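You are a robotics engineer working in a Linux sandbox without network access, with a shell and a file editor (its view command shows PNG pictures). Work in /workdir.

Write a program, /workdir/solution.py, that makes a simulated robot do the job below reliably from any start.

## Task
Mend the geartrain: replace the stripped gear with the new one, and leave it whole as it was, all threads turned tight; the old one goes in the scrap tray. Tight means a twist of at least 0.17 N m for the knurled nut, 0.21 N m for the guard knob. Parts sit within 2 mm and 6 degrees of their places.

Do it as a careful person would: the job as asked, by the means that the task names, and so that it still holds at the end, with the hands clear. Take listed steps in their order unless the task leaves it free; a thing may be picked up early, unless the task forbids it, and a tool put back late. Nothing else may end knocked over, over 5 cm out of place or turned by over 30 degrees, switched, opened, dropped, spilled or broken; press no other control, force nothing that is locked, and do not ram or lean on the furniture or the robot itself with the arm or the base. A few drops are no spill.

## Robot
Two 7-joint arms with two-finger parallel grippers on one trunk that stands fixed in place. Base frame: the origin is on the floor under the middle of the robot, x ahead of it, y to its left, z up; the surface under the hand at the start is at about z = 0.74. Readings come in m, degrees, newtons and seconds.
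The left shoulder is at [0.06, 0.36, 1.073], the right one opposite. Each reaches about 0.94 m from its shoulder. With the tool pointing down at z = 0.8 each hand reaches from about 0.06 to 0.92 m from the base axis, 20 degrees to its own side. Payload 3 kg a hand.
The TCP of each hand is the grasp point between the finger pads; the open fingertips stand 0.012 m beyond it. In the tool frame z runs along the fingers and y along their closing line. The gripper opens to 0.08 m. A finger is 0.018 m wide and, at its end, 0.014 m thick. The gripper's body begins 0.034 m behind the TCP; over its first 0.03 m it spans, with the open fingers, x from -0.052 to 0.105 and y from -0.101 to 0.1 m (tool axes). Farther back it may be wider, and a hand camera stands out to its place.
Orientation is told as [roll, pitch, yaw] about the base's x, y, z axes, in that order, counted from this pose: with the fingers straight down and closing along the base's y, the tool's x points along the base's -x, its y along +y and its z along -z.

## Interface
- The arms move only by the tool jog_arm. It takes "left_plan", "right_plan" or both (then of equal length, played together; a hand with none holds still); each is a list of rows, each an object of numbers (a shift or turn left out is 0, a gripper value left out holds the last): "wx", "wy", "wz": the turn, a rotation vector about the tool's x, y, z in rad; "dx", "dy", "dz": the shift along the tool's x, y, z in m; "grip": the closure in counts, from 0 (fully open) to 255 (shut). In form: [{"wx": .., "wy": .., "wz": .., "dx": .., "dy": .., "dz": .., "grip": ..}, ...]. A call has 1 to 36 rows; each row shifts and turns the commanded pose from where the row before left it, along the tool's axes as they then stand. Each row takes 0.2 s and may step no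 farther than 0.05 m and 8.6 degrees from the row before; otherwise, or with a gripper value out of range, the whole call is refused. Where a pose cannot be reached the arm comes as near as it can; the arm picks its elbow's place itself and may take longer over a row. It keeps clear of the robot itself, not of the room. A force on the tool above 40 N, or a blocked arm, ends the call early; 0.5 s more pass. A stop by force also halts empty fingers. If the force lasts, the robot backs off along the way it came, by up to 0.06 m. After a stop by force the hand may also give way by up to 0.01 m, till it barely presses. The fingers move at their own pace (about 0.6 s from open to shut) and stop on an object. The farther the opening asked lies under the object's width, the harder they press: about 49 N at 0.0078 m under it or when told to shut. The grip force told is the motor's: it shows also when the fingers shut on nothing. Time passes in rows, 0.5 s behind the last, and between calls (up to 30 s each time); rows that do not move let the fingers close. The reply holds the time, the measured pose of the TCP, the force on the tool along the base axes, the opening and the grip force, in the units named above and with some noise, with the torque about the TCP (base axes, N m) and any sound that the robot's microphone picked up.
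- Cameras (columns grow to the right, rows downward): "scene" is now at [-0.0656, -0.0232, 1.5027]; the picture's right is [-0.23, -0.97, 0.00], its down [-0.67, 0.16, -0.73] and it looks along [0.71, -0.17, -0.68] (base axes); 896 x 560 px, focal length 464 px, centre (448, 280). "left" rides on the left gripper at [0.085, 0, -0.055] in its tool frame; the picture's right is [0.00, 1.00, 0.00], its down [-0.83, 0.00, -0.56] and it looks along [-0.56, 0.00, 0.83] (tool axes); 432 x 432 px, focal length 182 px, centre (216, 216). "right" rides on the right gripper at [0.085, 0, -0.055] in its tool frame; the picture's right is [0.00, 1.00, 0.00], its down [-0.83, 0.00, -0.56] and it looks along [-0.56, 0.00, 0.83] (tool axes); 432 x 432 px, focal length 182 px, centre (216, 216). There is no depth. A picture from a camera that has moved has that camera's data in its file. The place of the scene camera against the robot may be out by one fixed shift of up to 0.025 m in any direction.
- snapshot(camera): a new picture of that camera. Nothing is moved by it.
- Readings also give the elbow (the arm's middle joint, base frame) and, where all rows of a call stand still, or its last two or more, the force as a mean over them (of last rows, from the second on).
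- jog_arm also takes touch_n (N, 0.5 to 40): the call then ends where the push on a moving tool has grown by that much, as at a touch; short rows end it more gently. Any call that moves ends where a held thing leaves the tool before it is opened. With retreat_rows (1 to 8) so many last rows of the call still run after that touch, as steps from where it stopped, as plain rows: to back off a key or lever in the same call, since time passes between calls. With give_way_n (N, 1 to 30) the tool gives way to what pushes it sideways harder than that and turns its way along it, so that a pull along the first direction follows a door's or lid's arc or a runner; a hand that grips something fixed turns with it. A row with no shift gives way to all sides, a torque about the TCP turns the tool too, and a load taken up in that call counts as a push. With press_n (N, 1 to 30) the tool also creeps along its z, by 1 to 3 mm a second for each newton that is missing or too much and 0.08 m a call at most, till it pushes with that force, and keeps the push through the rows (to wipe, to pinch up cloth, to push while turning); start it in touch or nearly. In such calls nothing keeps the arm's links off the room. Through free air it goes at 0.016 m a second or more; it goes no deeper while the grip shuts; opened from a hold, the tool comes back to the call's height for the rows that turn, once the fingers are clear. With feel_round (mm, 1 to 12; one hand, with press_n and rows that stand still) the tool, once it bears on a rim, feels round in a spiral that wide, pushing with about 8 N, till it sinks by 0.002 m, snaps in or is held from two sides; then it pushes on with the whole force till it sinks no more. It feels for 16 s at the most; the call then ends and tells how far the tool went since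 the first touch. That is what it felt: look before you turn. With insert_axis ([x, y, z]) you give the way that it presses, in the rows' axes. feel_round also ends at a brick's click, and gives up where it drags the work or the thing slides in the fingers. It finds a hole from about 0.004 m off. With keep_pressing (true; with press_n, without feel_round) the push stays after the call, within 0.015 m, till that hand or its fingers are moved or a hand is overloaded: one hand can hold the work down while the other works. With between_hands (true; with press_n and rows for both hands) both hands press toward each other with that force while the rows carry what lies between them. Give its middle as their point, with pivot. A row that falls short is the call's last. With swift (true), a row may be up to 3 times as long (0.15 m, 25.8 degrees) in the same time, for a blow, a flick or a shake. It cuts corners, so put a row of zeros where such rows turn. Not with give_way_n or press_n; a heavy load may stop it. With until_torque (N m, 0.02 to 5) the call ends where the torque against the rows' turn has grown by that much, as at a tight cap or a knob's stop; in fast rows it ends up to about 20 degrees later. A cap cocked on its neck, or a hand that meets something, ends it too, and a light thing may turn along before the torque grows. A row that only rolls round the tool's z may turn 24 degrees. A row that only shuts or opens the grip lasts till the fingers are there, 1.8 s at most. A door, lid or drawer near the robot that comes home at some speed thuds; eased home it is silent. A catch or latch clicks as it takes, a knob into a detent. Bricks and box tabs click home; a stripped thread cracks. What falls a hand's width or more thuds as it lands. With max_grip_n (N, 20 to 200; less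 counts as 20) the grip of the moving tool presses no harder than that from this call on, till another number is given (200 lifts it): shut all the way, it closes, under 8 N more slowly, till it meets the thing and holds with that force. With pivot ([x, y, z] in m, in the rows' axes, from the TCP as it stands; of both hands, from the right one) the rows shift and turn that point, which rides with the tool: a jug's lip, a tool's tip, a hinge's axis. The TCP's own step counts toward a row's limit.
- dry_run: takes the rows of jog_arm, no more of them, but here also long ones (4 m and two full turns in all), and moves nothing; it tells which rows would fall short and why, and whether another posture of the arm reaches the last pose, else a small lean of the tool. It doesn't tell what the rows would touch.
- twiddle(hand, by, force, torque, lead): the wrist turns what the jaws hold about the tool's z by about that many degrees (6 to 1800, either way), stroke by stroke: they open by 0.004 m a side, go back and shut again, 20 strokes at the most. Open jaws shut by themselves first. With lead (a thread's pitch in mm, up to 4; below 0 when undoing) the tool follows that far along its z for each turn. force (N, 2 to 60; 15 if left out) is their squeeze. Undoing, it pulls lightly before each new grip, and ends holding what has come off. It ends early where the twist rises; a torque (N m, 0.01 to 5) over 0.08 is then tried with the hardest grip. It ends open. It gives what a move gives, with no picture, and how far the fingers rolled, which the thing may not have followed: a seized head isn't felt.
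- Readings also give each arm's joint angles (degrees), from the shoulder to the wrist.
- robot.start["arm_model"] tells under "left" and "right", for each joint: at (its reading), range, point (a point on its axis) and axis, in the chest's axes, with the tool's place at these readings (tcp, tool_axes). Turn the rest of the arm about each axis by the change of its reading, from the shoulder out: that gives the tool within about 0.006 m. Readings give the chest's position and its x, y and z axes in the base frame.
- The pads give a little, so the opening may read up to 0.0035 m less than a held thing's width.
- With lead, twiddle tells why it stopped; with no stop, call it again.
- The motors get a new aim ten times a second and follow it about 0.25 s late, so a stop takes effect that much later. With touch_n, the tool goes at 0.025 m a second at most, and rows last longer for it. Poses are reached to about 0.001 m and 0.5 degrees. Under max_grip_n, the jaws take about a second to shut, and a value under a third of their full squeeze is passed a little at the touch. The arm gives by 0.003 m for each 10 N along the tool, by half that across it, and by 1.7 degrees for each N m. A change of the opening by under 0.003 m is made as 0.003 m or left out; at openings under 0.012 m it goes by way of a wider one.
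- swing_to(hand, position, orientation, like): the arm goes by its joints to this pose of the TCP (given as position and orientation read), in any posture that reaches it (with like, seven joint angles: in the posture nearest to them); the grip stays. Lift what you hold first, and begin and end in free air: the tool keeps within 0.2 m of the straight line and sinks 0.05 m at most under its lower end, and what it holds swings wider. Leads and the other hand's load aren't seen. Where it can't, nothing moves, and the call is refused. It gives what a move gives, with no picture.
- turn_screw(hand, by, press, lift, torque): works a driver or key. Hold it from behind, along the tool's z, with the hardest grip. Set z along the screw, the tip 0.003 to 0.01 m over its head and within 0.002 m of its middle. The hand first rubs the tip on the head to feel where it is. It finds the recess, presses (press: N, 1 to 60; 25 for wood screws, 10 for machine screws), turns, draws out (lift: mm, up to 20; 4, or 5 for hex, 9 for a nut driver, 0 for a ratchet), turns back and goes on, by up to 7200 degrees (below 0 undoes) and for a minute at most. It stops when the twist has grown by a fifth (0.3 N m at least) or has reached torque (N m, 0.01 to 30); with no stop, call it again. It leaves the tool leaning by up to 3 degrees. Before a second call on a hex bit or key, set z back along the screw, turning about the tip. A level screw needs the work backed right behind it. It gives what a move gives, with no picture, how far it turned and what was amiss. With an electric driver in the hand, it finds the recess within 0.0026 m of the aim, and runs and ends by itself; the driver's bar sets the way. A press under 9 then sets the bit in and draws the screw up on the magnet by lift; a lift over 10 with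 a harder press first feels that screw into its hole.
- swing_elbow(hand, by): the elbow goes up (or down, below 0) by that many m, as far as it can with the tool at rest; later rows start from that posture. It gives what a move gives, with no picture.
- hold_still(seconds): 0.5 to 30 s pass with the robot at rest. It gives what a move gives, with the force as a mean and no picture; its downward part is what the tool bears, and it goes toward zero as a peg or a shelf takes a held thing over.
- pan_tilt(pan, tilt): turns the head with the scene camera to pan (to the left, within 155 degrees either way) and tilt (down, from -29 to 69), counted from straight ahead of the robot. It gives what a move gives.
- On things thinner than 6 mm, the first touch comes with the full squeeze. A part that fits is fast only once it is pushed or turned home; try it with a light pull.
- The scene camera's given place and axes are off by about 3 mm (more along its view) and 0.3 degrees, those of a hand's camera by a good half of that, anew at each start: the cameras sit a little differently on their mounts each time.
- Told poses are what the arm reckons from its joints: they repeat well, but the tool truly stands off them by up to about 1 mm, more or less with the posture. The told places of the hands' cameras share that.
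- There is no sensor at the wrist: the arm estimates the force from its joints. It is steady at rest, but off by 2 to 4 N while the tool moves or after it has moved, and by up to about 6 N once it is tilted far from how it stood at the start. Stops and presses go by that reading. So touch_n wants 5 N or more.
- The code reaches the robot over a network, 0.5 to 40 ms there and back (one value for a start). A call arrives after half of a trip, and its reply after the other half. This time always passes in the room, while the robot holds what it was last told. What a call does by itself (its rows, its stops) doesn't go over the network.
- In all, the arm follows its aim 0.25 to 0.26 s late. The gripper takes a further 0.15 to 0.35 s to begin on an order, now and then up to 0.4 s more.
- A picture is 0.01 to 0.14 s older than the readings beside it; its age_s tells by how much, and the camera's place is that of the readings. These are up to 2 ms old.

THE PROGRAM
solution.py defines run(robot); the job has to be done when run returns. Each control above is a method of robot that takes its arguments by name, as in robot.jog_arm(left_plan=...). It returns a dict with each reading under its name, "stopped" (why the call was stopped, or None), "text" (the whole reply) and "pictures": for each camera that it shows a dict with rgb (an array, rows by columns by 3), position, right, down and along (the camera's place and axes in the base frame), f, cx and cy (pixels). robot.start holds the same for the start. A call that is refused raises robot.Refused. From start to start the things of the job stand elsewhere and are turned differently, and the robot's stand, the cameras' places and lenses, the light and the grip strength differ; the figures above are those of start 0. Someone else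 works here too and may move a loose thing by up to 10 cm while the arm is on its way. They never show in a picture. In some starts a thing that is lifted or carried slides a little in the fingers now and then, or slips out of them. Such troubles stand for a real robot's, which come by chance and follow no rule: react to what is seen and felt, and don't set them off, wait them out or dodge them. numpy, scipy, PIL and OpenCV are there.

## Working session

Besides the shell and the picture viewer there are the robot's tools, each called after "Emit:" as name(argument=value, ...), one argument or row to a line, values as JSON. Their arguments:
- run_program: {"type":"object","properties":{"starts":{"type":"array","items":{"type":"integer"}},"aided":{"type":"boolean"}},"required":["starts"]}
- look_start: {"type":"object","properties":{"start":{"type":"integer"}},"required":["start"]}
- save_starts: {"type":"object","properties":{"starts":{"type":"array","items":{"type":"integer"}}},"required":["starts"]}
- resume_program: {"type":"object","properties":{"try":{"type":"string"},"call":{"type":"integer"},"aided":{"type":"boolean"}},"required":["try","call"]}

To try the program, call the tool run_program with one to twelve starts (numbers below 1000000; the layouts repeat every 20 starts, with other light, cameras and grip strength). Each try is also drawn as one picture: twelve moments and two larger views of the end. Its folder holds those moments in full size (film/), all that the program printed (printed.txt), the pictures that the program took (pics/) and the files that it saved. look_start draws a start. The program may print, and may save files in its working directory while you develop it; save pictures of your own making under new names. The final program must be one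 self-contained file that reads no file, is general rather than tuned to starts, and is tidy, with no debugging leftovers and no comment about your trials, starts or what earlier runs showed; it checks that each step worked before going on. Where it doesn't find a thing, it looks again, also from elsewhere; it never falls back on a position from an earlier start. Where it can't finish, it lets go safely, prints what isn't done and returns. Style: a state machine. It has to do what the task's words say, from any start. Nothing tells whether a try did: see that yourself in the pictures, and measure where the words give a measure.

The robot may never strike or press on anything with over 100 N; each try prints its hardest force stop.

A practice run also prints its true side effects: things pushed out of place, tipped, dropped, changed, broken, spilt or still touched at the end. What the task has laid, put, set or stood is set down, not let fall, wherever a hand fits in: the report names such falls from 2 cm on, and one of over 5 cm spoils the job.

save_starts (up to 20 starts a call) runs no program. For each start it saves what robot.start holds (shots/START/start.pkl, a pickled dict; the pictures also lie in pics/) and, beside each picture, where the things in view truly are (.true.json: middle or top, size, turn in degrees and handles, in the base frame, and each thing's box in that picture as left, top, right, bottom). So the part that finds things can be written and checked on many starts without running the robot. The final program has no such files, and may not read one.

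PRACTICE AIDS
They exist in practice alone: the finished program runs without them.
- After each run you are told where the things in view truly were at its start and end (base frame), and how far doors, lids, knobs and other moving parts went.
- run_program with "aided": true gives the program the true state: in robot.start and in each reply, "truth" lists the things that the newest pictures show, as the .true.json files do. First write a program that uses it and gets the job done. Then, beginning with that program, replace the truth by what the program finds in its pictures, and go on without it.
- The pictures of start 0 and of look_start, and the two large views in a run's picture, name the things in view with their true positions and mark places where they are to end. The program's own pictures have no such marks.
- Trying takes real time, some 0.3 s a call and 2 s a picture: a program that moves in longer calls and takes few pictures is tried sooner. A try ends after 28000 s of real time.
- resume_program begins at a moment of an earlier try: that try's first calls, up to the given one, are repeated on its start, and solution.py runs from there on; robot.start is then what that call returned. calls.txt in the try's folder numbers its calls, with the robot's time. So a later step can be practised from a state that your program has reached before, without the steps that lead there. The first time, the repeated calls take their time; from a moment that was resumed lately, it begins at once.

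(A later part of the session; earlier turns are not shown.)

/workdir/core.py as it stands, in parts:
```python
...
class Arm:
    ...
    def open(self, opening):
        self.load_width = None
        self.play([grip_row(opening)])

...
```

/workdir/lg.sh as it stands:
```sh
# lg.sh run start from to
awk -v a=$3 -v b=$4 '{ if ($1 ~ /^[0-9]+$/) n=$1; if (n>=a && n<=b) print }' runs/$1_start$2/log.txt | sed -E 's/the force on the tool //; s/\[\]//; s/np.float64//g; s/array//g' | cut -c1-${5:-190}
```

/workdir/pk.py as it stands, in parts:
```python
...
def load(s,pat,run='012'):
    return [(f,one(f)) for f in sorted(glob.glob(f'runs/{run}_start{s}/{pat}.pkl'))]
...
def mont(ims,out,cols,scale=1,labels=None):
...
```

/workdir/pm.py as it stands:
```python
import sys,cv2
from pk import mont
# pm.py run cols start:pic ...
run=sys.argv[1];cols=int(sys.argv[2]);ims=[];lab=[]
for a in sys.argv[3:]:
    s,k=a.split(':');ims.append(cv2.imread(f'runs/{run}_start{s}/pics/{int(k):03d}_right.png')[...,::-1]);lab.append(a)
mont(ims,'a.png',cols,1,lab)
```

Emit:
run_program(
  starts=[200,201,202,203,205,206,210,211],
  aided=true,
)

```text
start 200: the program ran to its end; ended at 553 s after 338 calls; force stops 3, the hardest at 40 N; side effects: none; picture: runs/018_start200/film.png
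truly, at the start (base frame, m): small gear middle [0.665, -0.176, 0.771], turned -90.0 degrees; thrust collar middle [0.665, -0.176, 0.786], turned -90.0 degrees; new gear middle [0.634, -0.514, 0.751], turned -119.0 degrees; thrust collar middle [0.665, -0.222, 0.786], turned -90.0 degrees; large gear middle [0.665, -0.276, 0.771], turned -90.0 degrees; thrust collar middle [0.665, -0.276, 0.786], turned -90.0 degrees; gear guard middle [0.665, -0.23, 0.828], turned -90.0 degrees; knurled nut middle [0.665, -0.176, 0.797], turned -90.0 degrees; knurled nut middle [0.665, -0.222, 0.797], turned -90.0 degrees; knurled nut middle [0.665, -0.276, 0.797], turned -90.0 degrees; guard knob middle [0.665, -0.134, 0.829], turned -90.0 degrees; guard knob middle [0.665, -0.326, 0.829], turned -90.0 degrees; stripped gear middle [0.665, -0.222, 0.771], turned -90.0 degrees; scrap tray top [0.67, 0.03, 0.744], turned -90.0 degrees; scrap tray middle [0.67, 0.03, 0.754], turned -90.0 degrees; gear leaflet middle [0.874, -0.005, 0.873], turned -95.0 degrees
truly, at the end (base frame, m): small gear middle [0.665, -0.176, 0.771], turned -90.0 degrees; thrust collar middle [0.665, -0.176, 0.786], turned -90.0 degrees; new gear middle [0.634, -0.514, 0.751], turned -119.0 degrees; thrust collar middle [0.665, -0.222, 0.786], turned -90.0 degrees; large gear middle [0.665, -0.276, 0.771], turned -90.0 degrees; thrust collar middle [0.665, -0.276, 0.786], turned -90.0 degrees; gear guard middle [0.531, -0.239, 0.754], turned -83.0 degrees; knurled nut middle [0.665, -0.176, 0.797], turned -90.0 degrees; knurled nut middle [0.665, -0.222, 0.797], turned -90.0 degrees; knurled nut middle [0.665, -0.276, 0.797], turned -90.0 degrees; guard knob middle [0.5, -0.071, 0.749], turned -133.0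 degrees; guard knob middle [0.5, -0.441, 0.749], turned -178.0 degrees; stripped gear middle [0.665, -0.222, 0.771], turned -90.0 degrees; scrap tray top [0.67, 0.03, 0.744], turned -90.0 degrees; scrap tray middle [0.67, 0.03, 0.754], turned -90.0 degrees; fuse cover middle [0.62, 0.495, 0.776], turned -90.0 degrees
Measure the geartrain: the hand did not get where it was going.
Park the right knob: it slipped out of the fingers.
Park the left knob: it slipped out of the fingers.
Park the guard: it slipped out of the fingers.
Stopped, because the guard lies where the fingers cannot get at it. Not done: park the guard, park the nut, park the collar, scrap the stripped gear, fit the new gear, fit the collar, fit the nut, fit the guard, fit the right knob, fit the left knob.

start 201: the program ran to its end; ended at 1947 s after 1189 calls; force stops 0; side effects: none; picture: runs/018_start201/film.png
truly, at the start (base frame, m): small gear middle [0.615, 0.024, 0.771], turned -90.0 degrees; thrust collar middle [0.615, 0.024, 0.786], turned -90.0 degrees; new gear middle [0.619, -0.242, 0.751], turned -174.0 degrees; thrust collar middle [0.615, -0.022, 0.786], turned -90.0 degrees; large gear middle [0.615, -0.076, 0.771], turned -90.0 degrees; thrust collar middle [0.615, -0.076, 0.786], turned -90.0 degrees; gear guard middle [0.615, -0.03, 0.828], turned -90.0 degrees; knurled nut middle [0.615, 0.024, 0.797], turned -90.0 degrees; knurled nut middle [0.615, -0.022, 0.797], turned -90.0 degrees; knurled nut middle [0.615, -0.076, 0.797], turned -90.0 degrees; guard knob middle [0.615, 0.066, 0.829], turned -90.0 degrees; guard knob middle [0.615, -0.126, 0.829], turned -90.0 degrees; stripped gear middle [0.615, -0.022, 0.771], turned -90.0 degrees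; scrap tray top [0.62, 0.23, 0.744], turned -90.0 degrees; scrap tray middle [0.62, 0.23, 0.754], turned -90.0 degrees; gear leaflet middle [0.815, 0.288, 0.873], turned -94.0 degrees
truly, at the end (base frame, m): small gear middle [0.615, 0.024, 0.771], turned -90.0 degrees; thrust collar middle [0.615, 0.024, 0.786], turned -90.0 degrees; new gear middle [0.615, -0.022, 0.771], turned -118.0 degrees; thrust collar middle [0.615, -0.023, 0.786], turned 85.0 degrees; large gear middle [0.615, -0.076, 0.771], turned -90.0 degrees; thrust collar middle [0.615, -0.076, 0.786], turned -90.0 degrees; gear guard middle [0.475, -0.01, 0.754], turned -90.0 degrees; knurled nut middle [0.615, 0.024, 0.797], turned -90.0 degrees; knurled nut middle [0.615, -0.022, 0.797], turned -83.0 degrees; knurled nut middle [0.615, -0.076, 0.797], turned -90.0 degrees; guard knob middle [0.45, 0.159, 0.749], turned -73.0 degrees; guard knob middle [0.449, -0.19, 0.749], turned 157.0 degrees; stripped gear middle [0.613, 0.23, 0.755], turned -136.0 degrees; scrap tray top [0.62, 0.23, 0.744], turned -90.0 degrees; scrap tray middle [0.62, 0.23, 0.754], turned -90.0 degrees
Park the left knob: it slipped out of the fingers.
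Park the guard: it slipped out of the fingers.
Park the collar: it slipped out of the fingers.
Fit the new gear: it slipped out of the fingers.
Fit the collar: it slipped out of the fingers.
Fit the nut: it slipped out of the fingers.
Pick the guard: there is no room for the upright hand.
Stand the guard: it slipped out of the fingers.
Stopped, because the trouble does not end. Not done: fit the guard, fit the right knob, fit the left knob.

start 202: the program ran to its end; ended at 1422 s after 864 calls; force stops 0; side effects: none; picture: runs/018_start202/film.png
truly, at the start (base frame, m): small gear middle [0.715, -0.126, 0.771], turned -90.0 degrees; new gear middle [0.57, -0.159, 0.751], turned 38.0 degrees; large gear middle [0.715, -0.226, 0.771], turned -90.0 degrees; gear guard middle [0.715, -0.18, 0.828], turned -90.0 degrees; knurled nut middle [0.715, -0.126, 0.797], turned -90.0 degrees; knurled nut middle [0.715, -0.172, 0.797], turned -90.0 degrees; knurled nut middle [0.715, -0.226, 0.797], turned -90.0 degrees; guard knob middle [0.715, -0.084, 0.829], turned -90.0 degrees; guard knob middle [0.715, -0.276, 0.829], turned -90.0 degrees; stripped gear middle [0.715, -0.172, 0.771], turned -90.0 degrees; scrap tray top [0.72, 0.08, 0.744], turned -90.0 degrees; scrap tray middle [0.72, 0.08, 0.754], turned -90.0 degrees
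truly, at the end (base frame, m): small gear middle [0.715, -0.126, 0.771], turned -90.0 degrees; thrust collar middle [0.715, -0.126, 0.786], turned -90.0 degrees; new gear middle [0.715, -0.172, 0.771], turned 90.0 degrees; thrust collar middle [0.715, -0.172, 0.786], turned -100.0 degrees; large gear middle [0.715, -0.226, 0.771], turned -90.0 degrees; thrust collar middle [0.715, -0.226, 0.786], turned -90.0 degrees; gear guard middle [0.716, -0.18, 0.828], turned -90.0 degrees; knurled nut middle [0.715, -0.126, 0.797], turned -90.0 degrees; knurled nut middle [0.715, -0.172, 0.797], turned -39.0 degrees; knurled nut middle [0.715, -0.226, 0.797], turned -90.0 degrees; guard knob middle [0.715, -0.084, 0.829], turned -72.0 degrees; guard knob middle [0.715, -0.276, 0.829], turned -117.0 degrees; stripped gear middle [0.721, 0.08, 0.755], turned -104.0 degrees; scrap tray top [0.72, 0.08, 0.744], turned -90.0 degrees; scrap tray middle [0.72, 0.08, 0.754], turned -90.0 degrees; fuse cover middle [0.67, 0.545, 0.776], turned -90.0 degrees
Park the left knob: something lies where it was to be set down.
Park the guard: it slipped out of the fingers.
Stand the guard: it slipped out of the fingers.
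Park the nut: it slipped out of the fingers.
Scrap the stripped gear: it slipped out of the fingers.
Fit the new gear: it slipped out of the fingers.
Fit the guard: it slipped out of the fingers.
Seize the guard: it slipped out of the fingers.
The geartrain is mended and the stripped gear is in the scrap tray.

start 203: the program ran to its end; ended at 1762 s after 1098 calls; force stops 0; side effects: none; picture: runs/018_start203/film.png
truly, at the start (base frame, m): small gear middle [0.665, -0.026, 0.771], turned -90.0 degrees; thrust collar middle [0.665, -0.026, 0.786], turned -90.0 degrees; new gear middle [0.581, -0.298, 0.751], turned 25.0 degrees; thrust collar middle [0.665, -0.072, 0.786], turned -90.0 degrees; large gear middle [0.665, -0.126, 0.771], turned -90.0 degrees; thrust collar middle [0.665, -0.126, 0.786], turned -90.0 degrees; gear guard middle [0.665, -0.08, 0.828], turned -90.0 degrees; knurled nut middle [0.665, -0.026, 0.797], turned -90.0 degrees; knurled nut middle [0.665, -0.072, 0.797], turned -90.0 degrees; knurled nut middle [0.665, -0.126, 0.797], turned -90.0 degrees; guard knob middle [0.665, 0.016, 0.829], turned -90.0 degrees; guard knob middle [0.665, -0.176, 0.829], turned -90.0 degrees; stripped gear middle [0.665, -0.072, 0.771], turned -90.0 degrees; scrap tray top [0.708, 0.102, 0.744], turned -179.0 degrees; scrap tray middle [0.708, 0.102, 0.754], turned -179.0 degrees
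truly, at the end (base frame, m): small gear middle [0.665, -0.026, 0.771], turned -90.0 degrees; thrust collar middle [0.665, -0.026, 0.786], turned -90.0 degrees; new gear middle [0.665, -0.072, 0.771], turned 104.0 degrees; thrust collar middle [0.666, -0.072, 0.786], turned -62.0 degrees; large gear middle [0.665, -0.126, 0.771], turned -90.0 degrees; thrust collar middle [0.665, -0.126, 0.786], turned -90.0 degrees; gear guard middle [0.666, -0.08, 0.828], turned -90.0 degrees; knurled nut middle [0.665, -0.026, 0.797], turned -90.0 degrees; knurled nut middle [0.665, -0.072, 0.797], turned -18.0 degrees; knurled nut middle [0.665, -0.126, 0.797], turned -90.0 degrees; guard knob middle [0.665, 0.016, 0.829], turned 70.0 degrees; guard knob middle [0.665, -0.176, 0.829], turned 40.0 degrees; stripped gear middle [0.704, 0.103, 0.755], turned 17.0 degrees; scrap tray top [0.708, 0.102, 0.744], turned -179.0 degrees; scrap tray middle [0.708, 0.102, 0.754], turned -179.0 degrees
Park the right knob: it slipped out of the fingers.
Park the guard: it slipped out of the fingers.
Park the nut: it slipped out of the fingers.
Park the collar: it slipped out of the fingers.
Scrap the stripped gear: it slipped out of the fingers.
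Pick the new gear: it is not where it was.
Fit the new gear: it slipped out of the fingers.
Fit the collar: it slipped out of the fingers.
Fit the nut: it slipped out of the fingers.
Fit the left knob: it slipped out of the fingers.
The geartrain is mended and the stripped gear is in the scrap tray.

start 205: the program ran to its end; ended at 1663 s after 1010 calls; force stops 0; side effects: none; picture: runs/018_start205/film.png
truly, at the start (base frame, m): small gear middle [0.715, -0.126, 0.771], turned -90.0 degrees; thrust collar middle [0.715, -0.126, 0.786], turned -90.0 degrees; new gear middle [0.735, -0.359, 0.751], turned -161.0 degrees; thrust collar middle [0.715, -0.172, 0.786], turned -90.0 degrees; large gear middle [0.715, -0.226, 0.771], turned -90.0 degrees; thrust collar middle [0.715, -0.226, 0.786], turned -90.0 degrees; gear guard middle [0.715, -0.18, 0.828], turned -90.0 degrees; knurled nut middle [0.715, -0.126, 0.797], turned -90.0 degrees; knurled nut middle [0.715, -0.172, 0.797], turned -90.0 degrees; knurled nut middle [0.715, -0.226, 0.797], turned -90.0 degrees; guard knob middle [0.715, -0.084, 0.829], turned -90.0 degrees; guard knob middle [0.715, -0.276, 0.829], turned -90.0 degrees; stripped gear middle [0.715, -0.172, 0.771], turned -90.0 degrees; scrap tray top [0.72, 0.08, 0.744], turned -90.0 degrees
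truly, at the end (base frame, m): small gear middle [0.715, -0.126, 0.771], turned -90.0 degrees; thrust collar middle [0.715, -0.126, 0.786], turned -90.0 degrees; new gear middle [0.715, -0.172, 0.771], turned -77.0 degrees; thrust collar middle [0.715, -0.171, 0.786], turned 12.0 degrees; large gear middle [0.715, -0.226, 0.771], turned -90.0 degrees; thrust collar middle [0.715, -0.226, 0.786], turned -90.0 degrees; gear guard middle [0.715, -0.18, 0.828], turned -90.0 degrees; knurled nut middle [0.715, -0.126, 0.797], turned -90.0 degrees; knurled nut middle [0.715, -0.172, 0.797], turned 16.0 degrees; knurled nut middle [0.715, -0.226, 0.797], turned -90.0 degrees; guard knob middle [0.715, -0.084, 0.829], turned 30.0 degrees; guard knob middle [0.715, -0.276, 0.829], turned 57.0 degrees; stripped gear middle [0.716, 0.079, 0.755], turned -135.0 degrees; scrap tray top [0.72, 0.08, 0.744], turned -90.0 degrees; scrap tray middle [0.72, 0.08, 0.754], turned -90.0 degrees; fuse cover middle [0.67, 0.545, 0.776], turned -90.0 degrees
Park the right knob: it slipped out of the fingers.
Park the collar: it slipped out of the fingers.
Pick the new gear: it is not where it was.
Fit the new gear: it slipped out of the fingers.
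Fit the collar: it slipped out of the fingers.
Fit the nut: it slipped out of the fingers.
Fit the guard: it slipped out of the fingers.
Fit the right knob: it slipped out of the fingers.
Fit the left knob: it slipped out of the fingers.
The geartrain is mended and the stripped gear is in the scrap tray.

start 206: the program ran to its end; ended at 2041 s after 1211 calls; force stops 0; side effects: none; picture: runs/018_start206/film.png
truly, at the start (base frame, m): small gear middle [0.665, -0.126, 0.771], turned -90.0 degrees; thrust collar middle [0.665, -0.126, 0.786], turned -90.0 degrees; new gear middle [0.569, -0.229, 0.751], turned 17.0 degrees; thrust collar middle [0.665, -0.172, 0.786], turned -90.0 degrees; large gear middle [0.665, -0.226, 0.771], turned -90.0 degrees; thrust collar middle [0.665, -0.226, 0.786], turned -90.0 degrees; gear guard middle [0.665, -0.18, 0.828], turned -90.0 degrees; knurled nut middle [0.665, -0.126, 0.797], turned -90.0 degrees; knurled nut middle [0.665, -0.172, 0.797], turned -90.0 degrees; knurled nut middle [0.665, -0.226, 0.797], turned -90.0 degrees; guard knob middle [0.665, -0.084, 0.829], turned -90.0 degrees; guard knob middle [0.665, -0.276, 0.829], turned -90.0 degrees; stripped gear middle [0.665, -0.172, 0.771], turned -90.0 degrees; scrap tray top [0.67, 0.08, 0.744], turned -90.0 degrees; scrap tray middle [0.67, 0.08, 0.754], turned -90.0 degrees
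truly, at the end (base frame, m): small gear middle [0.665, -0.126, 0.771], turned -90.0 degrees; thrust collar middle [0.665, -0.126, 0.786], turned -90.0 degrees; new gear middle [0.665, -0.172, 0.771], turned -160.0 degrees; thrust collar middle [0.665, -0.172, 0.786], turned -90.0 degrees; large gear middle [0.665, -0.226, 0.771], turned -90.0 degrees; thrust collar middle [0.665, -0.226, 0.786], turned -90.0 degrees; gear guard middle [0.665, -0.18, 0.828], turned -90.0 degrees; knurled nut middle [0.665, -0.126, 0.797], turned -90.0 degrees; knurled nut middle [0.665, -0.172, 0.797], turned -176.0 degrees; knurled nut middle [0.665, -0.226, 0.797], turned -90.0 degrees; guard knob middle [0.665, -0.084, 0.829], turned -110.0 degrees; guard knob middle [0.665, -0.276, 0.829], turned -120.0 degrees; stripped gear middle [0.662, 0.081, 0.755], turned -135.0 degrees; scrap tray top [0.67, 0.08, 0.744], turned -90.0 degrees; scrap tray middle [0.67, 0.08, 0.754], turned -90.0 degrees; fuse cover middle [0.62, 0.545, 0.776], turned -90.0 degrees
Park the right knob: it slipped out of the fingers.
Seize the right knob: the fingers do not get round it.
Park the nut: it slipped out of the fingers.
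Fit the new gear: it slipped out of the fingers.
Fit the nut: it slipped out of the fingers.
Fit the right knob: it slipped out of the fingers.
Fit the left knob: it slipped out of the fingers.
The geartrain is mended and the stripped gear is in the scrap tray.

start 210: the program ran to its end; ended at 1897 s after 1107 calls; force stops 0; side effects: pump leaflet was pushed out of place; picture: runs/018_start210/film.png
truly, at the start (base frame, m): small gear middle [0.665, -0.026, 0.771], turned -90.0 degrees; thrust collar middle [0.665, -0.026, 0.786], turned -90.0 degrees; new gear middle [0.682, -0.419, 0.751], turned 48.0 degrees; thrust collar middle [0.665, -0.072, 0.786], turned -90.0 degrees; large gear middle [0.665, -0.126, 0.771], turned -90.0 degrees; thrust collar middle [0.665, -0.126, 0.786], turned -90.0 degrees; gear guard middle [0.665, -0.08, 0.828], turned -90.0 degrees; knurled nut middle [0.665, -0.026, 0.797], turned -90.0 degrees; knurled nut middle [0.665, -0.072, 0.797], turned -90.0 degrees; knurled nut middle [0.665, -0.126, 0.797], turned -90.0 degrees; guard knob middle [0.665, 0.016, 0.829], turned -90.0 degrees; guard knob middle [0.665, -0.176, 0.829], turned -90.0 degrees; stripped gear middle [0.665, -0.072, 0.771], turned -90.0 degrees; scrap tray top [0.632, 0.104, 0.744], turned -1.0 degrees; scrap tray middle [0.632, 0.104, 0.754], turned -1.0 degrees; gear leaflet middle [0.853, 0.242, 0.873], turned -80.0 degrees
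truly, at the end (base frame, m): small gear middle [0.665, -0.026, 0.771], turned -89.0 degrees; thrust collar middle [0.665, -0.026, 0.786], turned -90.0 degrees; new gear middle [0.665, -0.072, 0.771], turned 117.0 degrees; thrust collar middle [0.665, -0.072, 0.786], turned -91.0 degrees; large gear middle [0.665, -0.126, 0.771], turned -89.0 degrees; thrust collar middle [0.665, -0.126, 0.786], turned -90.0 degrees; gear guard middle [0.665, -0.079, 0.828], turned -90.0 degrees; knurled nut middle [0.665, -0.026, 0.797], turned -90.0 degrees; knurled nut middle [0.665, -0.072, 0.797], turned -64.0 degrees; knurled nut middle [0.665, -0.126, 0.797], turned -90.0 degrees; guard knob middle [0.665, 0.016, 0.829], turned -53.0 degrees; guard knob middle [0.665, -0.176, 0.829], turned -32.0 degrees; stripped gear middle [0.632, 0.104, 0.755], turned -7.0 degrees; scrap tray top [0.632, 0.104, 0.744], turned -1.0 degrees; scrap tray middle [0.632, 0.104, 0.754], turned -1.0 degrees
Park the left knob: it slipped out of the fingers.
Scrap the stripped gear: it slipped out of the fingers.
Fit the new gear: it slipped out of the fingers.
Fit the nut: it slipped out of the fingers.
Fit the guard: it slipped out of the fingers.
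Fit the right knob: it slipped out of the fingers.
The geartrain is mended and the stripped gear is in the scrap tray.

start 211: the program ran to its end; ended at 1957 s after 1188 calls; force stops 0; side effects: none; picture: runs/018_start211/film.png
truly, at the start (base frame, m): small gear middle [0.665, -0.026, 0.771], turned -90.0 degrees; thrust collar middle [0.665, -0.026, 0.786], turned -90.0 degrees; new gear middle [0.746, -0.276, 0.751], turned -142.0 degrees; thrust collar middle [0.665, -0.072, 0.786], turned -90.0 degrees; large gear middle [0.665, -0.126, 0.771], turned -90.0 degrees; thrust collar middle [0.665, -0.126, 0.786], turned -90.0 degrees; gear guard middle [0.665, -0.08, 0.828], turned -90.0 degrees; knurled nut middle [0.665, -0.026, 0.797], turned -90.0 degrees; knurled nut middle [0.665, -0.072, 0.797], turned -90.0 degrees; knurled nut middle [0.665, -0.126, 0.797], turned -90.0 degrees; guard knob middle [0.665, 0.016, 0.829], turned -90.0 degrees; guard knob middle [0.665, -0.176, 0.829], turned -90.0 degrees; stripped gear middle [0.665, -0.072, 0.771], turned -90.0 degrees; scrap tray top [0.696, 0.105, 0.744], turned -172.0 degrees; scrap tray middle [0.696, 0.105, 0.754], turned -172.0 degrees
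truly, at the end (base frame, m): small gear middle [0.665, -0.026, 0.771], turned -90.0 degrees; thrust collar middle [0.665, -0.026, 0.786], turned -90.0 degrees; new gear middle [0.665, -0.072, 0.771], turned -78.0 degrees; thrust collar middle [0.665, -0.072, 0.786], turned -113.0 degrees; large gear middle [0.665, -0.126, 0.771], turned -88.0 degrees; thrust collar middle [0.665, -0.126, 0.786], turned -90.0 degrees; gear guard middle [0.665, -0.081, 0.828], turned -90.0 degrees; knurled nut middle [0.665, -0.026, 0.797], turned -90.0 degrees; knurled nut middle [0.665, -0.072, 0.797], turned 49.0 degrees; knurled nut middle [0.665, -0.126, 0.797], turned -90.0 degrees; guard knob middle [0.665, 0.016, 0.829], turned -135.0 degrees; guard knob middle [0.665, -0.176, 0.829], turned 111.0 degrees; stripped gear middle [0.694, 0.105, 0.755], turned 69.0 degrees; scrap tray top [0.696, 0.105, 0.744], turned -173.0 degrees; scrap tray middle [0.696, 0.105, 0.754], turned -173.0 degrees
Park the right knob: it slipped out of the fingers.
Park the left knob: it slipped out of the fingers.
Pick the left knob: there is no room for the upright hand.
Park the nut: it slipped out of the fingers.
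Scrap the stripped gear: it slipped out of the fingers.
Seize the stripped gear: the hand did not get where it was going.
Fit the collar: it slipped out of the fingers.
Fit the guard: it slipped out of the fingers.
Fit the right knob: it slipped out of the fingers.
The geartrain is mended and the stripped gear is in the scrap tray.
```

```bash
cd /workdir && sh lg.sh 018 200 1 45 210 | grep -v TRUE | head -80
```

```text
1 rest_left_hand<survey<_run_module_as_main t 3.0 p [0.5246, -0.3951, 1.0584] o [0.0, 0.1, 0.0] F [-0.5, -0.3, 0.3] Tz -0.01 w 0.08 g 0.0   
2 PIC 1 survey-_run_module_as_main t 3.0
3 _play<move<survey t 4.5 p [0.5966, -0.2198, 1.0005] o [-0.2, 0.2, 0.0] F [-0.4, -0.7, 0.5] Tz 0.08 w 0.08 g 0.1   
5 PIC 2 survey-_run_module_as_main t 5.5
== STATE map None
6 _play<travel<look_over t 6.9 p [0.5794, -0.2278, 0.9903] o [0.0, 0.1, 0.0] F [1.0, 0.2, 1.2] Tz 0.04 w 0.08 g 0.1   
8 PIC 3 look_over-map-_run_module_as_main t 7.9
   > note_tray True
   > spot_part None
9 _play<travel<look_over t 11.4 p [0.5976, -0.0576, 0.9905] o [-0.1, 0.1, 0.0] F [1.0, -0.7, 0.7] Tz -0.04 w 0.08 g 0.0   
11 PIC 4 look_over-map-_run_module_as_main t 12.4
   > note_tray True
   > spot_part None
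12 _play<travel<look_over t 18.5 p [0.5993, -0.4271, 0.9896] o [0.1, 0.0, 0.1] F [0.9, 0.0, -0.7] Tz -0.04 w 0.08 g 0.0   
14 PIC 5 look_over-map-_run_module_as_main t 19.5
   > note_tray False
   > spot_part (0.5975267291069031, ([ 0.63712309, -0.51130791]))
== STATE measure None
   > free_spot (([ 0.53859339, -0.14755329]), (10.0))
15 _play<travel<measure t 24.6 p [0.5387, -0.1477, 0.8198] o [0.0, 0.1, 10.1] F [0.4, 1.1, 0.1] Tz -0.08 w 0.08 g 0.0   
16 _play<shut<measure t 26.1 p [0.5386, -0.1477, 0.8198] o [0.0, 0.1, 10.1] F [0.5, 1.1, 0.2] Tz -0.08 w 0.0 g 28.6   
17 _play<shift<feel_down t 29.9 p [0.5389, -0.1478, 0.7594] o [0.0, 0.1, 10.1] F [0.1, -0.2, -0.3] Tz -0.02 w 0.0 g 28.6 {'touch_n': 6}  
18 _play<shift<feel_down t 31.6 p [0.5379, -0.1479, 0.7518] o [0.0, 0.1, 10.1] F [-0.4, 0.3, -0.8] Tz 0.02 w 0.0 g 28.7 {'touch_n': 6} stopped in row 6: changed by as much as was asked; the commanded pose now l
19 _play<move<measure t 32.3 p [0.5395, -0.1469, 0.7563] o [0.0, 0.1, 10.1] F [0.3, -0.7, 0.3] Tz -0.27 w 0.0 g 28.4   
20 _play<shift<feel_down t 33.8 p [0.5389, -0.1472, 0.7518] o [0.0, 0.1, 10.1] F [0.0, 0.0, 0.6] Tz 0.12 w 0.0094 g 3.3 {'touch_n': 6} stopped in row 5: passed its limit at 40 N (the readings are from after the
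21 _play<move<measure t 34.3 p [0.5384, -0.1471, 0.7518] o [-0.1, 0.1, 10.1] F [0.5, 0.0, 0.3] Tz 0.1 w 0.008 g 0.0  stopped in row 1: passed its limit at 40 N (the readings are from after the 
   > after State.MEASURE
== STATE measure None
   > free_spot (([ 0.53859339, -0.14755329]), (10.0))
22 _play<travel<measure t 35.9 p [0.5388, -0.1474, 0.8194] o [-0.1, 0.1, 10.1] F [0.3, -1.1, 0.9] Tz 0.0 w 0.008 g 0.1   
23 _play<shut<measure t 36.8 p [0.5388, -0.1474, 0.8194] o [-0.1, 0.1, 10.1] F [0.3, -1.1, 0.7] Tz -0.01 w 0.0 g 28.6   
24 _play<shift<feel_down t 40.5 p [0.5387, -0.1472, 0.759] o [-0.1, 0.1, 10.1] F [-0.5, -0.8, -0.6] Tz -0.01 w 0.0 g 29.0 {'touch_n': 6}  
25 _play<shift<feel_down t 42.2 p [0.5382, -0.1478, 0.7519] o [-0.1, 0.1, 10.1] F [-0.1, 0.4, -0.2] Tz -0.1 w 0.0 g 28.2 {'touch_n': 6} stopped in row 6: changed by as much as was asked; the commanded pose now 
26 _play<move<measure t 43.0 p [0.5398, -0.1472, 0.7564] o [0.4, -0.1, 10.1] F [0.9, -0.1, -1.1] Tz -0.06 w 0.0 g 29.0   
27 _play<shift<feel_down t 44.3 p [0.5393, -0.1472, 0.752] o [0.3, -0.1, 10.1] F [1.4, -0.3, 0.9] Tz 0.04 w 0.0099 g 0.1 {'touch_n': 6} stopped in row 5: passed its limit at 40 N (the readings are from after th
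28 _play<move<measure t 45.5 p [0.5383, -0.1476, 0.7571] o [-0.1, 0.1, 10.1] F [0.7, -0.4, -0.9] Tz 0.03 w 0.0 g 0.0   
29 _play<move<measure t 46.4 p [0.5384, -0.1477, 0.7995] o [-0.1, 0.1, 10.1] F [0.7, -0.5, 0.1] Tz -0.13 w 0.0 g 0.0   
30 _play<open<measure t 48.1 p [0.5384, -0.1478, 0.7995] o [-0.1, 0.1, 10.1] F [0.3, -0.3, 0.3] Tz -0.1 w 0.0605 g 0.0   
31 _play<travel<measure t 51.3 p [0.6885, -0.1303, 0.9347] o [-0.2, -0.1, 0.2] F [0.5, -0.1, 0.0] Tz 0.0 w 0.0605 g 0.1   
33 PIC 6 measure-_run_module_as_main t 52.3
   > ring_near [0.6678, -0.1309]
34 _play<travel<measure t 57.6 p [0.6681, -0.1297, 0.8636] o [0.0, -0.1, 160.7] F [0.5, -0.7, 1.4] Tz -0.02 w 0.0605 g 0.0   
36 PIC 7 measure-_run_module_as_main t 58.6
   > ring_near None
37 _play<travel<measure t 62.6 p [0.6687, -0.1297, 0.8642] o [0.1, -0.3, 51.0] F [0.3, 0.1, -1.2] Tz 0.0 w 0.0605 g 0.1   
39 PIC 8 measure-_run_module_as_main t 63.6
   > ring_near [0.6652, -0.1278]
40 _play<travel<measure t 67.5 p [0.6683, -0.1297, 0.8641] o [0.3, 0.0, -59.2] F [0.2, 0.5, -0.1] Tz 0.01 w 0.0605 g 0.1   
42 PIC 9 measure-_run_module_as_main t 68.5
   > ring_near [0.6702, -0.1382]
43 _play<travel<measure t 72.3 p [0.6895, -0.324, 0.9337] o [0.1, 0.1, 0.4] F [-0.2, -0.1, -0.6] Tz -0.09 w 0.0605 g 0.0   
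45 PIC 10 measure-_run_module_as_main t 73.3
   > ring_near [0.6675, -0.3231]
```

```bash
cd /workdir && sh lg.sh 018 200 45 60 210 | grep -v TRUE | head -30; sed -n 18,28p runs/018_start200/calls.txt | cut -c1-400; grep -c "passed its limit" runs/01[2-8]_*/log.txt | grep -v ":0"; python3 pm.py 018 4 200:7 200:8 200:9 200:10; ls runs/018_start200/pics | head -12
```

```text
45 PIC 10 measure-_run_module_as_main t 73.3
   > ring_near [0.6675, -0.3231]
46 _play<travel<measure t 78.2 p [0.6692, -0.324, 0.8633] o [0.1, 0.1, 143.4] F [1.4, 0.1, 0.8] Tz 0.0 w 0.0605 g 0.1   
48 PIC 11 measure-_run_module_as_main t 79.2
   > ring_near None
49 _play<travel<measure t 83.2 p [0.6693, -0.3236, 0.8639] o [0.0, -0.2, 33.4] F [1.2, -0.3, 0.0] Tz 0.13 w 0.0605 g 0.2   
51 PIC 12 measure-_run_module_as_main t 84.2
   > ring_near [0.6671, -0.3201]
52 _play<travel<measure t 88.1 p [0.6693, -0.3245, 0.8637] o [-0.2, 0.1, -76.6] F [1.0, -0.7, -0.7] Tz -0.06 w 0.0605 g 0.0   
54 PIC 13 measure-_run_module_as_main t 89.1
   > ring_near [0.6688, -0.3316]
   > free_spot (([ 0.49920166, -0.23029535]), (89.95708081189763))
   table 0.73955 mount [-0.0033 -0.0037  0.002  -0.0004  0.0005  0.    ] posts [[0.6641, -0.3263], [0.6643, -0.1345]] tray (([0.66947253, 0.03194286]), -90.0)
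== STATE next None
== STATE fetch right knob
== STATE unscrew right knob
55 _play<travel<unscrew t 90.3 p [0.6643, -0.3264, 0.864] o [-0.2, 0.1, -76.5] F [0.3, -1.0, -1.0] Tz 0.03 w 0.0605 g 0.0   
56 _play<open<unscrew t 91.4 p [0.6643, -0.3263, 0.8639] o [-0.2, 0.1, -77.0] F [2.2, 0.0, -0.3] Tz 0.06 w 0.0396 g 0.1   
57 _play<move<unscrew t 93.2 p [0.6641, -0.326, 0.8344] o [-0.2, 0.1, -77.0] F [0.8, 0.0, 0.5] Tz 0.01 w 0.0396 g 0.0 {'touch_n': 15}  
58 _play<unscrew<_run_module_as_main t 96.3 p [0.6645, -0.3257, 0.8348] o [-0.2, 0.0, 143.2] F [0.8, -1.7, 0.1] Tz 0.02 w 0.0288 g 37.0   
59 _play<open<unscrew t 97.4 p [0.6645, -0.3256, 0.8348] o [-0.2, 0.0, 143.2] F [0.7, -0.5, -0.2] Tz 0.01 w 0.0398 g 0.1   
60 _play<roll_to<unscrew t 99.9 p [0.6643, -0.3259, 0.8351] o [0.2, 0.1, -77.2] F [0.4, -0.3, 0.3] Tz 0.03 w 0.0398 g 0.0   
18 31.6 s jog_arm
19 32.3 s jog_arm
20 33.8 s jog_arm
21 34.3 s jog_arm
22 35.9 s jog_arm
23 36.8 s jog_arm
24 40.5 s jog_arm
25 42.2 s jog_arm
26 43.0 s jog_arm
27 44.3 s jog_arm
28 45.5 s jog_arm
runs/013_start0/log.txt:2
runs/013_start16/log.txt:1
runs/013_start6/log.txt:1
runs/018_start200/log.txt:3
000_left.json
000_left.png
000_right.json
000_right.png
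000_scene.json
000_scene.png
002_scene.json
002_scene.png
005_right.json
005_right.png
008_right.json
008_right.png[ WARN:0@0.012] global loadsave.cpp:275 findDecoder imread_('runs/018_start200/pics/007_right.png'): can't open/read file: check file path/integrity
Traceback (most recent call last):
  File "/workdir/pm.py", line 6, in <module>
    s,k=a.split(':');ims.append(cv2.imread(f'runs/{run}_start{s}/pics/{int(k):03d}_right.png')[...,::-1]);lab.append(a)
                                ~~~~~~~~~~~~~~~~~~~~~~~~~~~~~~~~~~~~~~~~~~~~~~~~~~~~~~~~~~~~~~^^^^^^^^^^
TypeError: 'NoneType' object is not subscriptable
```

```bash
cd /workdir && python3 pm.py 018 4 200:36 200:39 200:42 200:48; grep -h "passed its limit" runs/013_*/log.txt | cut -c1-200; grep -h -A4 "shut<measure" runs/01[78]_*/log.txt | grep -E "feel_down|move" | awk '{print $2,$8,$14,$15,$16,$20}' | sed 's/_play<//' | head -60
```

```text
170 travel<pick<upto t 305.1 p [0.6074, -0.2224, 0.8106] o [0.7, 0.1, 79.1] F [2.2, -0.7, -1.7] Tz -0.08 w 0.0217 g 0.0  stopped in row 31: passed its limit at 58 N (the readings are from after th 
171 open<_collect<_run_module_as_main t 306.9 p [0.5971, -0.2203, 0.8103] o [0.5, -0.2, 79.8] F [2.4, 1.1, -0.7] Tz -0.1 w 0.0363 g 0.1  stopped in row 1: passed its limit at 60 N (the readings are fr
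20 shift<feel_down<measure t 34.0 p [0.5861, -0.0488, 0.7522] o [0.0, 0.0, 9.9] F [0.4, 1.0, -0.3] Tz 0.09 w 0.0003 g 0.1 {'touch_n': 6} stopped in row 5: passed its limit at 40 N (the readings are fr
179 shift<feel_down<park t 313.2 p [0.4946, -0.2002, 0.7603] o [0.2, -0.1, 89.9] F [-0.5, -0.1, 1.1] Tz 0.03 w 0.0136 g 50.1 {'touch_n': 7} stopped in row 7: passed its limit at 40 N (the readings are
shift<feel_down<measure 0.7589] [1.4, -0.2, 2.1] 0.0
shift<feel_down<measure 0.7525] [1.6, -0.7, 0.6] 0.0
move<measure<_run_module_as_main 0.7568] [2.1, -0.8, -0.9] 0.0
shift<feel_down<measure 0.7527] [1.3, -1.7, 0.8] 0.0
shift<feel_down<measure 0.7591] [2.8, 0.9, 1.8] 0.0
shift<feel_down<measure 0.752] [2.7, 1.1, 2.7] 0.0
move<measure<_run_module_as_main 0.757] [2.3, 0.5, 1.4] 0.0
shift<feel_down<measure 0.752] [1.2, 0.9, 0.7] 0.0
shift<feel_down<measure 0.7594] [0.8, 1.1, -1.1] 0.0
shift<feel_down<measure 0.7525] [1.1, 1.0, 0.5] 0.0
move<measure<_run_module_as_main 0.7575] [1.5, 0.5, -1.9] 0.0
shift<feel_down<measure 0.7525] [1.5, 0.2, -0.6] 0.0
shift<feel_down<measure 0.7593] [-0.4, 1.3, 1.3] 0.0
shift<feel_down<measure 0.7524] [2.9, -0.5, 0.5] 0.0
move<measure<_run_module_as_main 0.7577] [1.2, 0.6, 1.0] 0.0
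shift<feel_down<measure 0.7523] [1.2, 0.9, -1.4] 0.0
shift<feel_down 0.7594] [0.1, -0.2, -0.3] 0.0
shift<feel_down 0.7518] [-0.4, 0.3, -0.8] 0.0
move<measure 0.7563] [0.3, -0.7, 0.3] 0.0
shift<feel_down 0.7518] [0.0, 0.0, 0.6] 0.0094
shift<feel_down 0.759] [-0.5, -0.8, -0.6] 0.0
shift<feel_down 0.7519] [-0.1, 0.4, -0.2] 0.0
move<measure 0.7564] [0.9, -0.1, -1.1] 0.0
shift<feel_down 0.752] [1.4, -0.3, 0.9] 0.0099
shift<feel_down 0.7595] [-0.2, -2.1, 1.5] 0.0
shift<feel_down 0.7525] [-0.2, -1.2, 0.6] 0.0
move<measure 0.7575] [-0.2, 0.1, -0.1] 0.0
shift<feel_down 0.7527] [-0.9, -0.9, 0.9] 0.0
shift<feel_down 0.7594] [0.2, 1.4, -2.9] 0.0
shift<feel_down 0.7526] [1.4, 2.5, -1.1] 0.0
move<measure 0.7572] [0.3, 2.6, 1.0] 0.0
shift<feel_down 0.7528] [-0.7, 1.3, 0.4] 0.0
shift<feel_down 0.7597] [-1.0, -1.3, -0.1] 0.0
shift<feel_down 0.7522] [-1.1, -0.8, 0.0] 0.0
move<measure 0.7569] [-0.5, -0.8, -0.1] 0.0
shift<feel_down 0.7523] [0.0, -2.1, 0.4] 0.0
shift<feel_down 0.7596] [-0.5, -1.0, -0.5] 0.0
shift<feel_down 0.7526] [-0.1, -0.8, -0.4] 0.0
move<measure 0.7572] [0.0, -1.3, -0.9] 0.0
shift<feel_down 0.7526] [-0.2, -0.8, -1.3] 0.0
shift<feel_down 0.7588] [1.1, -0.4, 1.7] 0.0
shift<feel_down 0.7521] [-0.3, -0.4, 2.0] 0.0
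move<measure 0.7573] [-0.1, 0.5, -0.7] 0.0
shift<feel_down 0.7522] [1.4, -1.4, 1.1] 0.0
shift<feel_down 0.7591] [0.6, 1.9, 0.6] 0.0
shift<feel_down 0.7523] [0.5, 2.1, -0.9] 0.0
move<measure 0.7571] [1.3, 1.5, 0.0] 0.0
shift<feel_down 0.7522] [1.4, 1.5, 0.3] 0.0
shift<feel_down 0.7588] [-0.4, -2.1, 1.2] 0.0
shift<feel_down 0.7526] [-0.2, -1.7, 2.9] 0.0
move<measure 0.7575] [0.0, -0.9, 1.3] 0.0
shift<feel_down 0.7528] [-1.0, -2.2, 0.4] 0.0[ WARN:0@0.009] global loadsave.cpp:275 findDecoder imread_('runs/018_start200/pics/036_right.png'): can't open/read file: check file path/integrity
Traceback (most recent call last):
  File "/workdir/pm.py", line 6, in <module>
    s,k=a.split(':');ims.append(cv2.imread(f'runs/{run}_start{s}/pics/{int(k):03d}_right.png')[...,::-1]);lab.append(a)
                                ~~~~~~~~~~~~~~~~~~~~~~~~~~~~~~~~~~~~~~~~~~~~~~~~~~~~~~~~~~~~~~^^^^^^^^^^
TypeError: 'NoneType' object is not subscriptable
```

View /workdir/view/a.png

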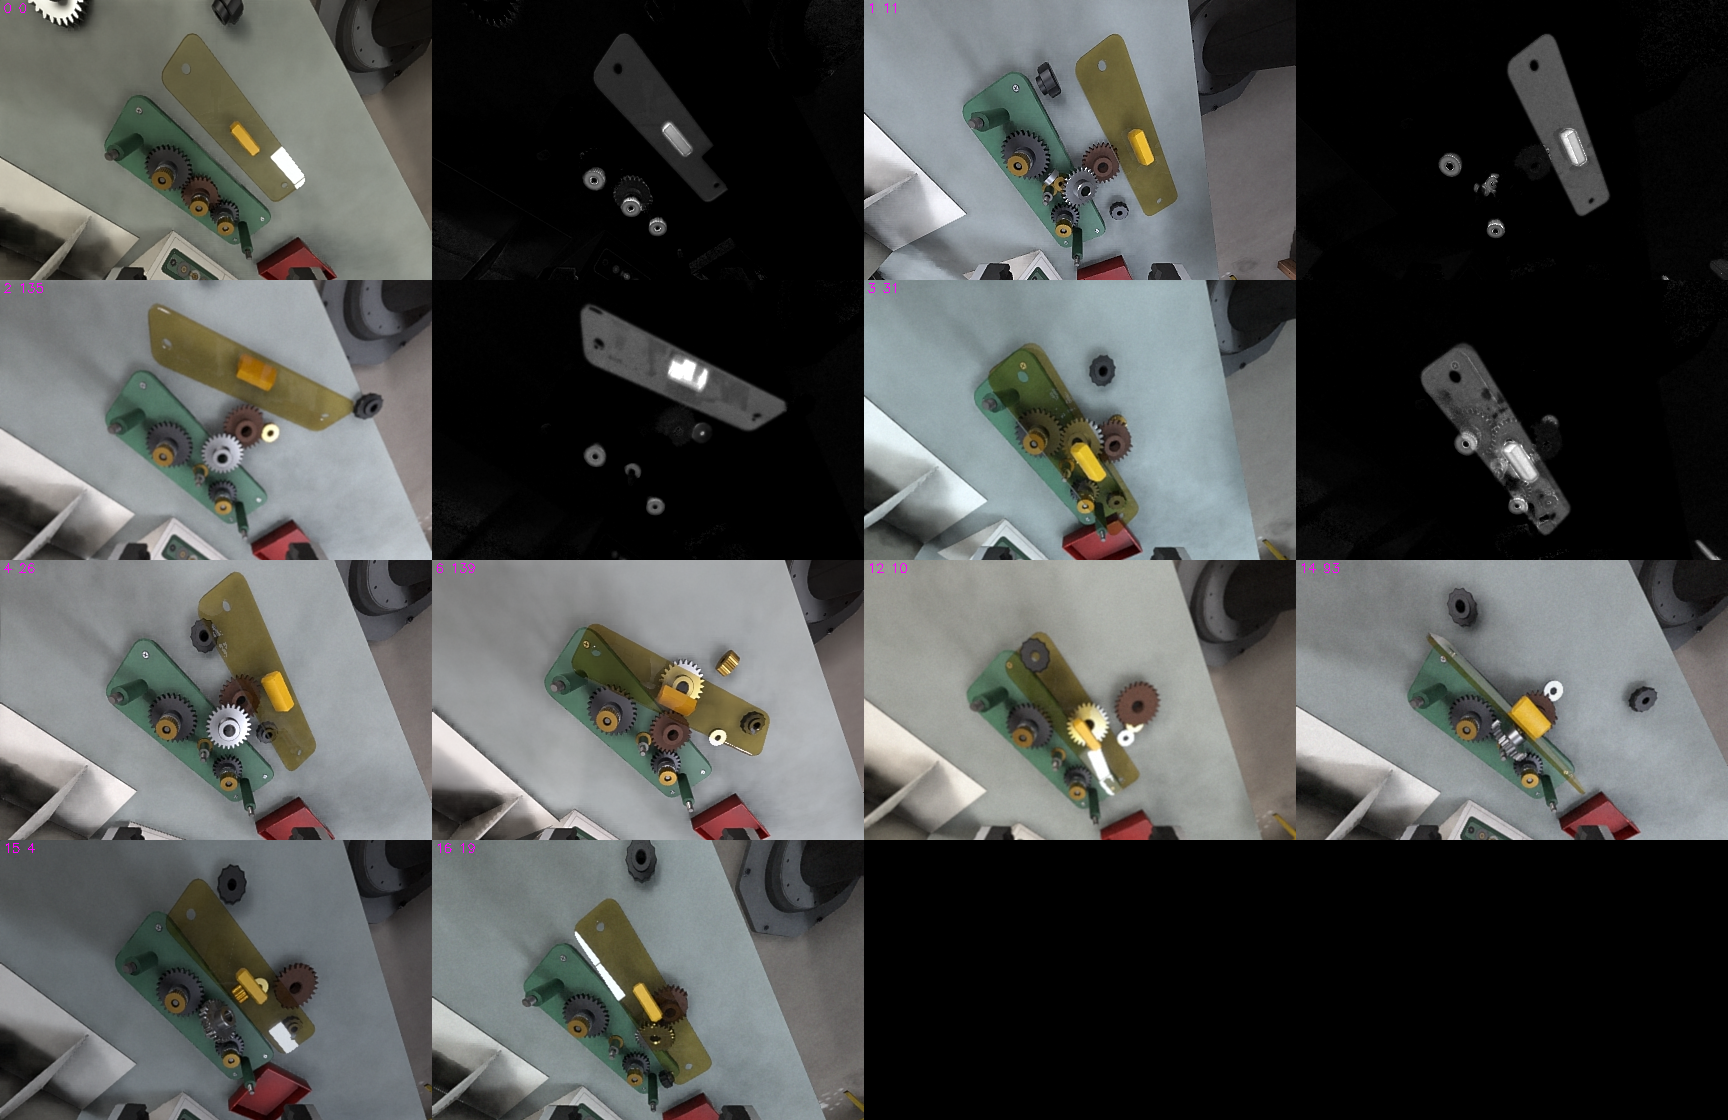

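```bash
cd /workdir && cat pk.py && cat > pm.py <<'E'
import sys,cv2,glob,pickle,numpy as np
from pk import mont
# pm.py run cols start:PICnumber ...
run=sys.argv[1];cols=int(sys.argv[2]);ims=[];lab=[]
for a in sys.argv[3:]:
    s,k=a.split(':');d=pickle.load(open(glob.glob(f'runs/{run}_start{s}/{int(k):03d}_*.pkl')[0],'rb'))
    ims.append(cv2.imdecode(np.frombuffer(d['pic']['rgb'],np.uint8),1));lab.append(a)
mont(ims,'a.png',cols,1,lab)
E
python3 pm.py 018 4 200:7 200:8 200:9 200:11
```

```text
import pickle,glob,numpy as np,cv2,sys
def one(f):
    d=pickle.load(open(f,'rb'))
    if isinstance(d['pic']['rgb'],bytes): d['pic']['rgb']=cv2.imdecode(np.frombuffer(d['pic']['rgb'],np.uint8),1)
    return d
def load(s,pat,run='012'):
    return [(f,one(f)) for f in sorted(glob.glob(f'runs/{run}_start{s}/{pat}.pkl'))]
KEY={'right knob':'guard knob','left knob':'guard knob','nut':'knurled nut','collar':'thrust collar','guard':'gear guard'}
def true(d,near=None):
    n=d['part']['name'];t=[x for x in d['truth'] or [] if x['name']==KEY.get(n,n)]
    near=d['p'] if near is None else near
    return min(t,key=lambda x:np.linalg.norm(np.subtract(x['centre'],near))) if t else None
def mont(ims,out,cols,scale=1,labels=None):
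    ims=[cv2.resize(np.ascontiguousarray(i).astype(np.uint8),None,fx=scale,fy=scale,interpolation=cv2.INTER_CUBIC if scale>1 else cv2.INTER_AREA) for i in ims]
    ims=[np.dstack([i]*3) if i.ndim==2 else i for i in ims]
    h=max(i.shape[0] for i in ims);w=max(i.shape[1] for i in ims);rows=-(-len(ims)//cols)
    M=np.zeros((rows*h,cols*w,3),np.uint8)
    for k,i in enumerate(ims):
        if labels: cv2.putText(i,str(labels[k]),(3,12),0,0.42,(255,0,255),1)
        M[k//cols*h:k//cols*h+i.shape[0],k%cols*w:k%cols*w+i.shape[1]]=i
    cv2.imwrite('view/'+out,M[...,::-1])
def pic(run,s,k):
    import json
    p=json.load(open(f'runs/{run}_start{s}/pics/{k:03d}_right.json'));p['rgb']=cv2.imread(f'runs/{run}_start{s}/pics/{k:03d}_right.png')[...,::-1].copy();return p
```

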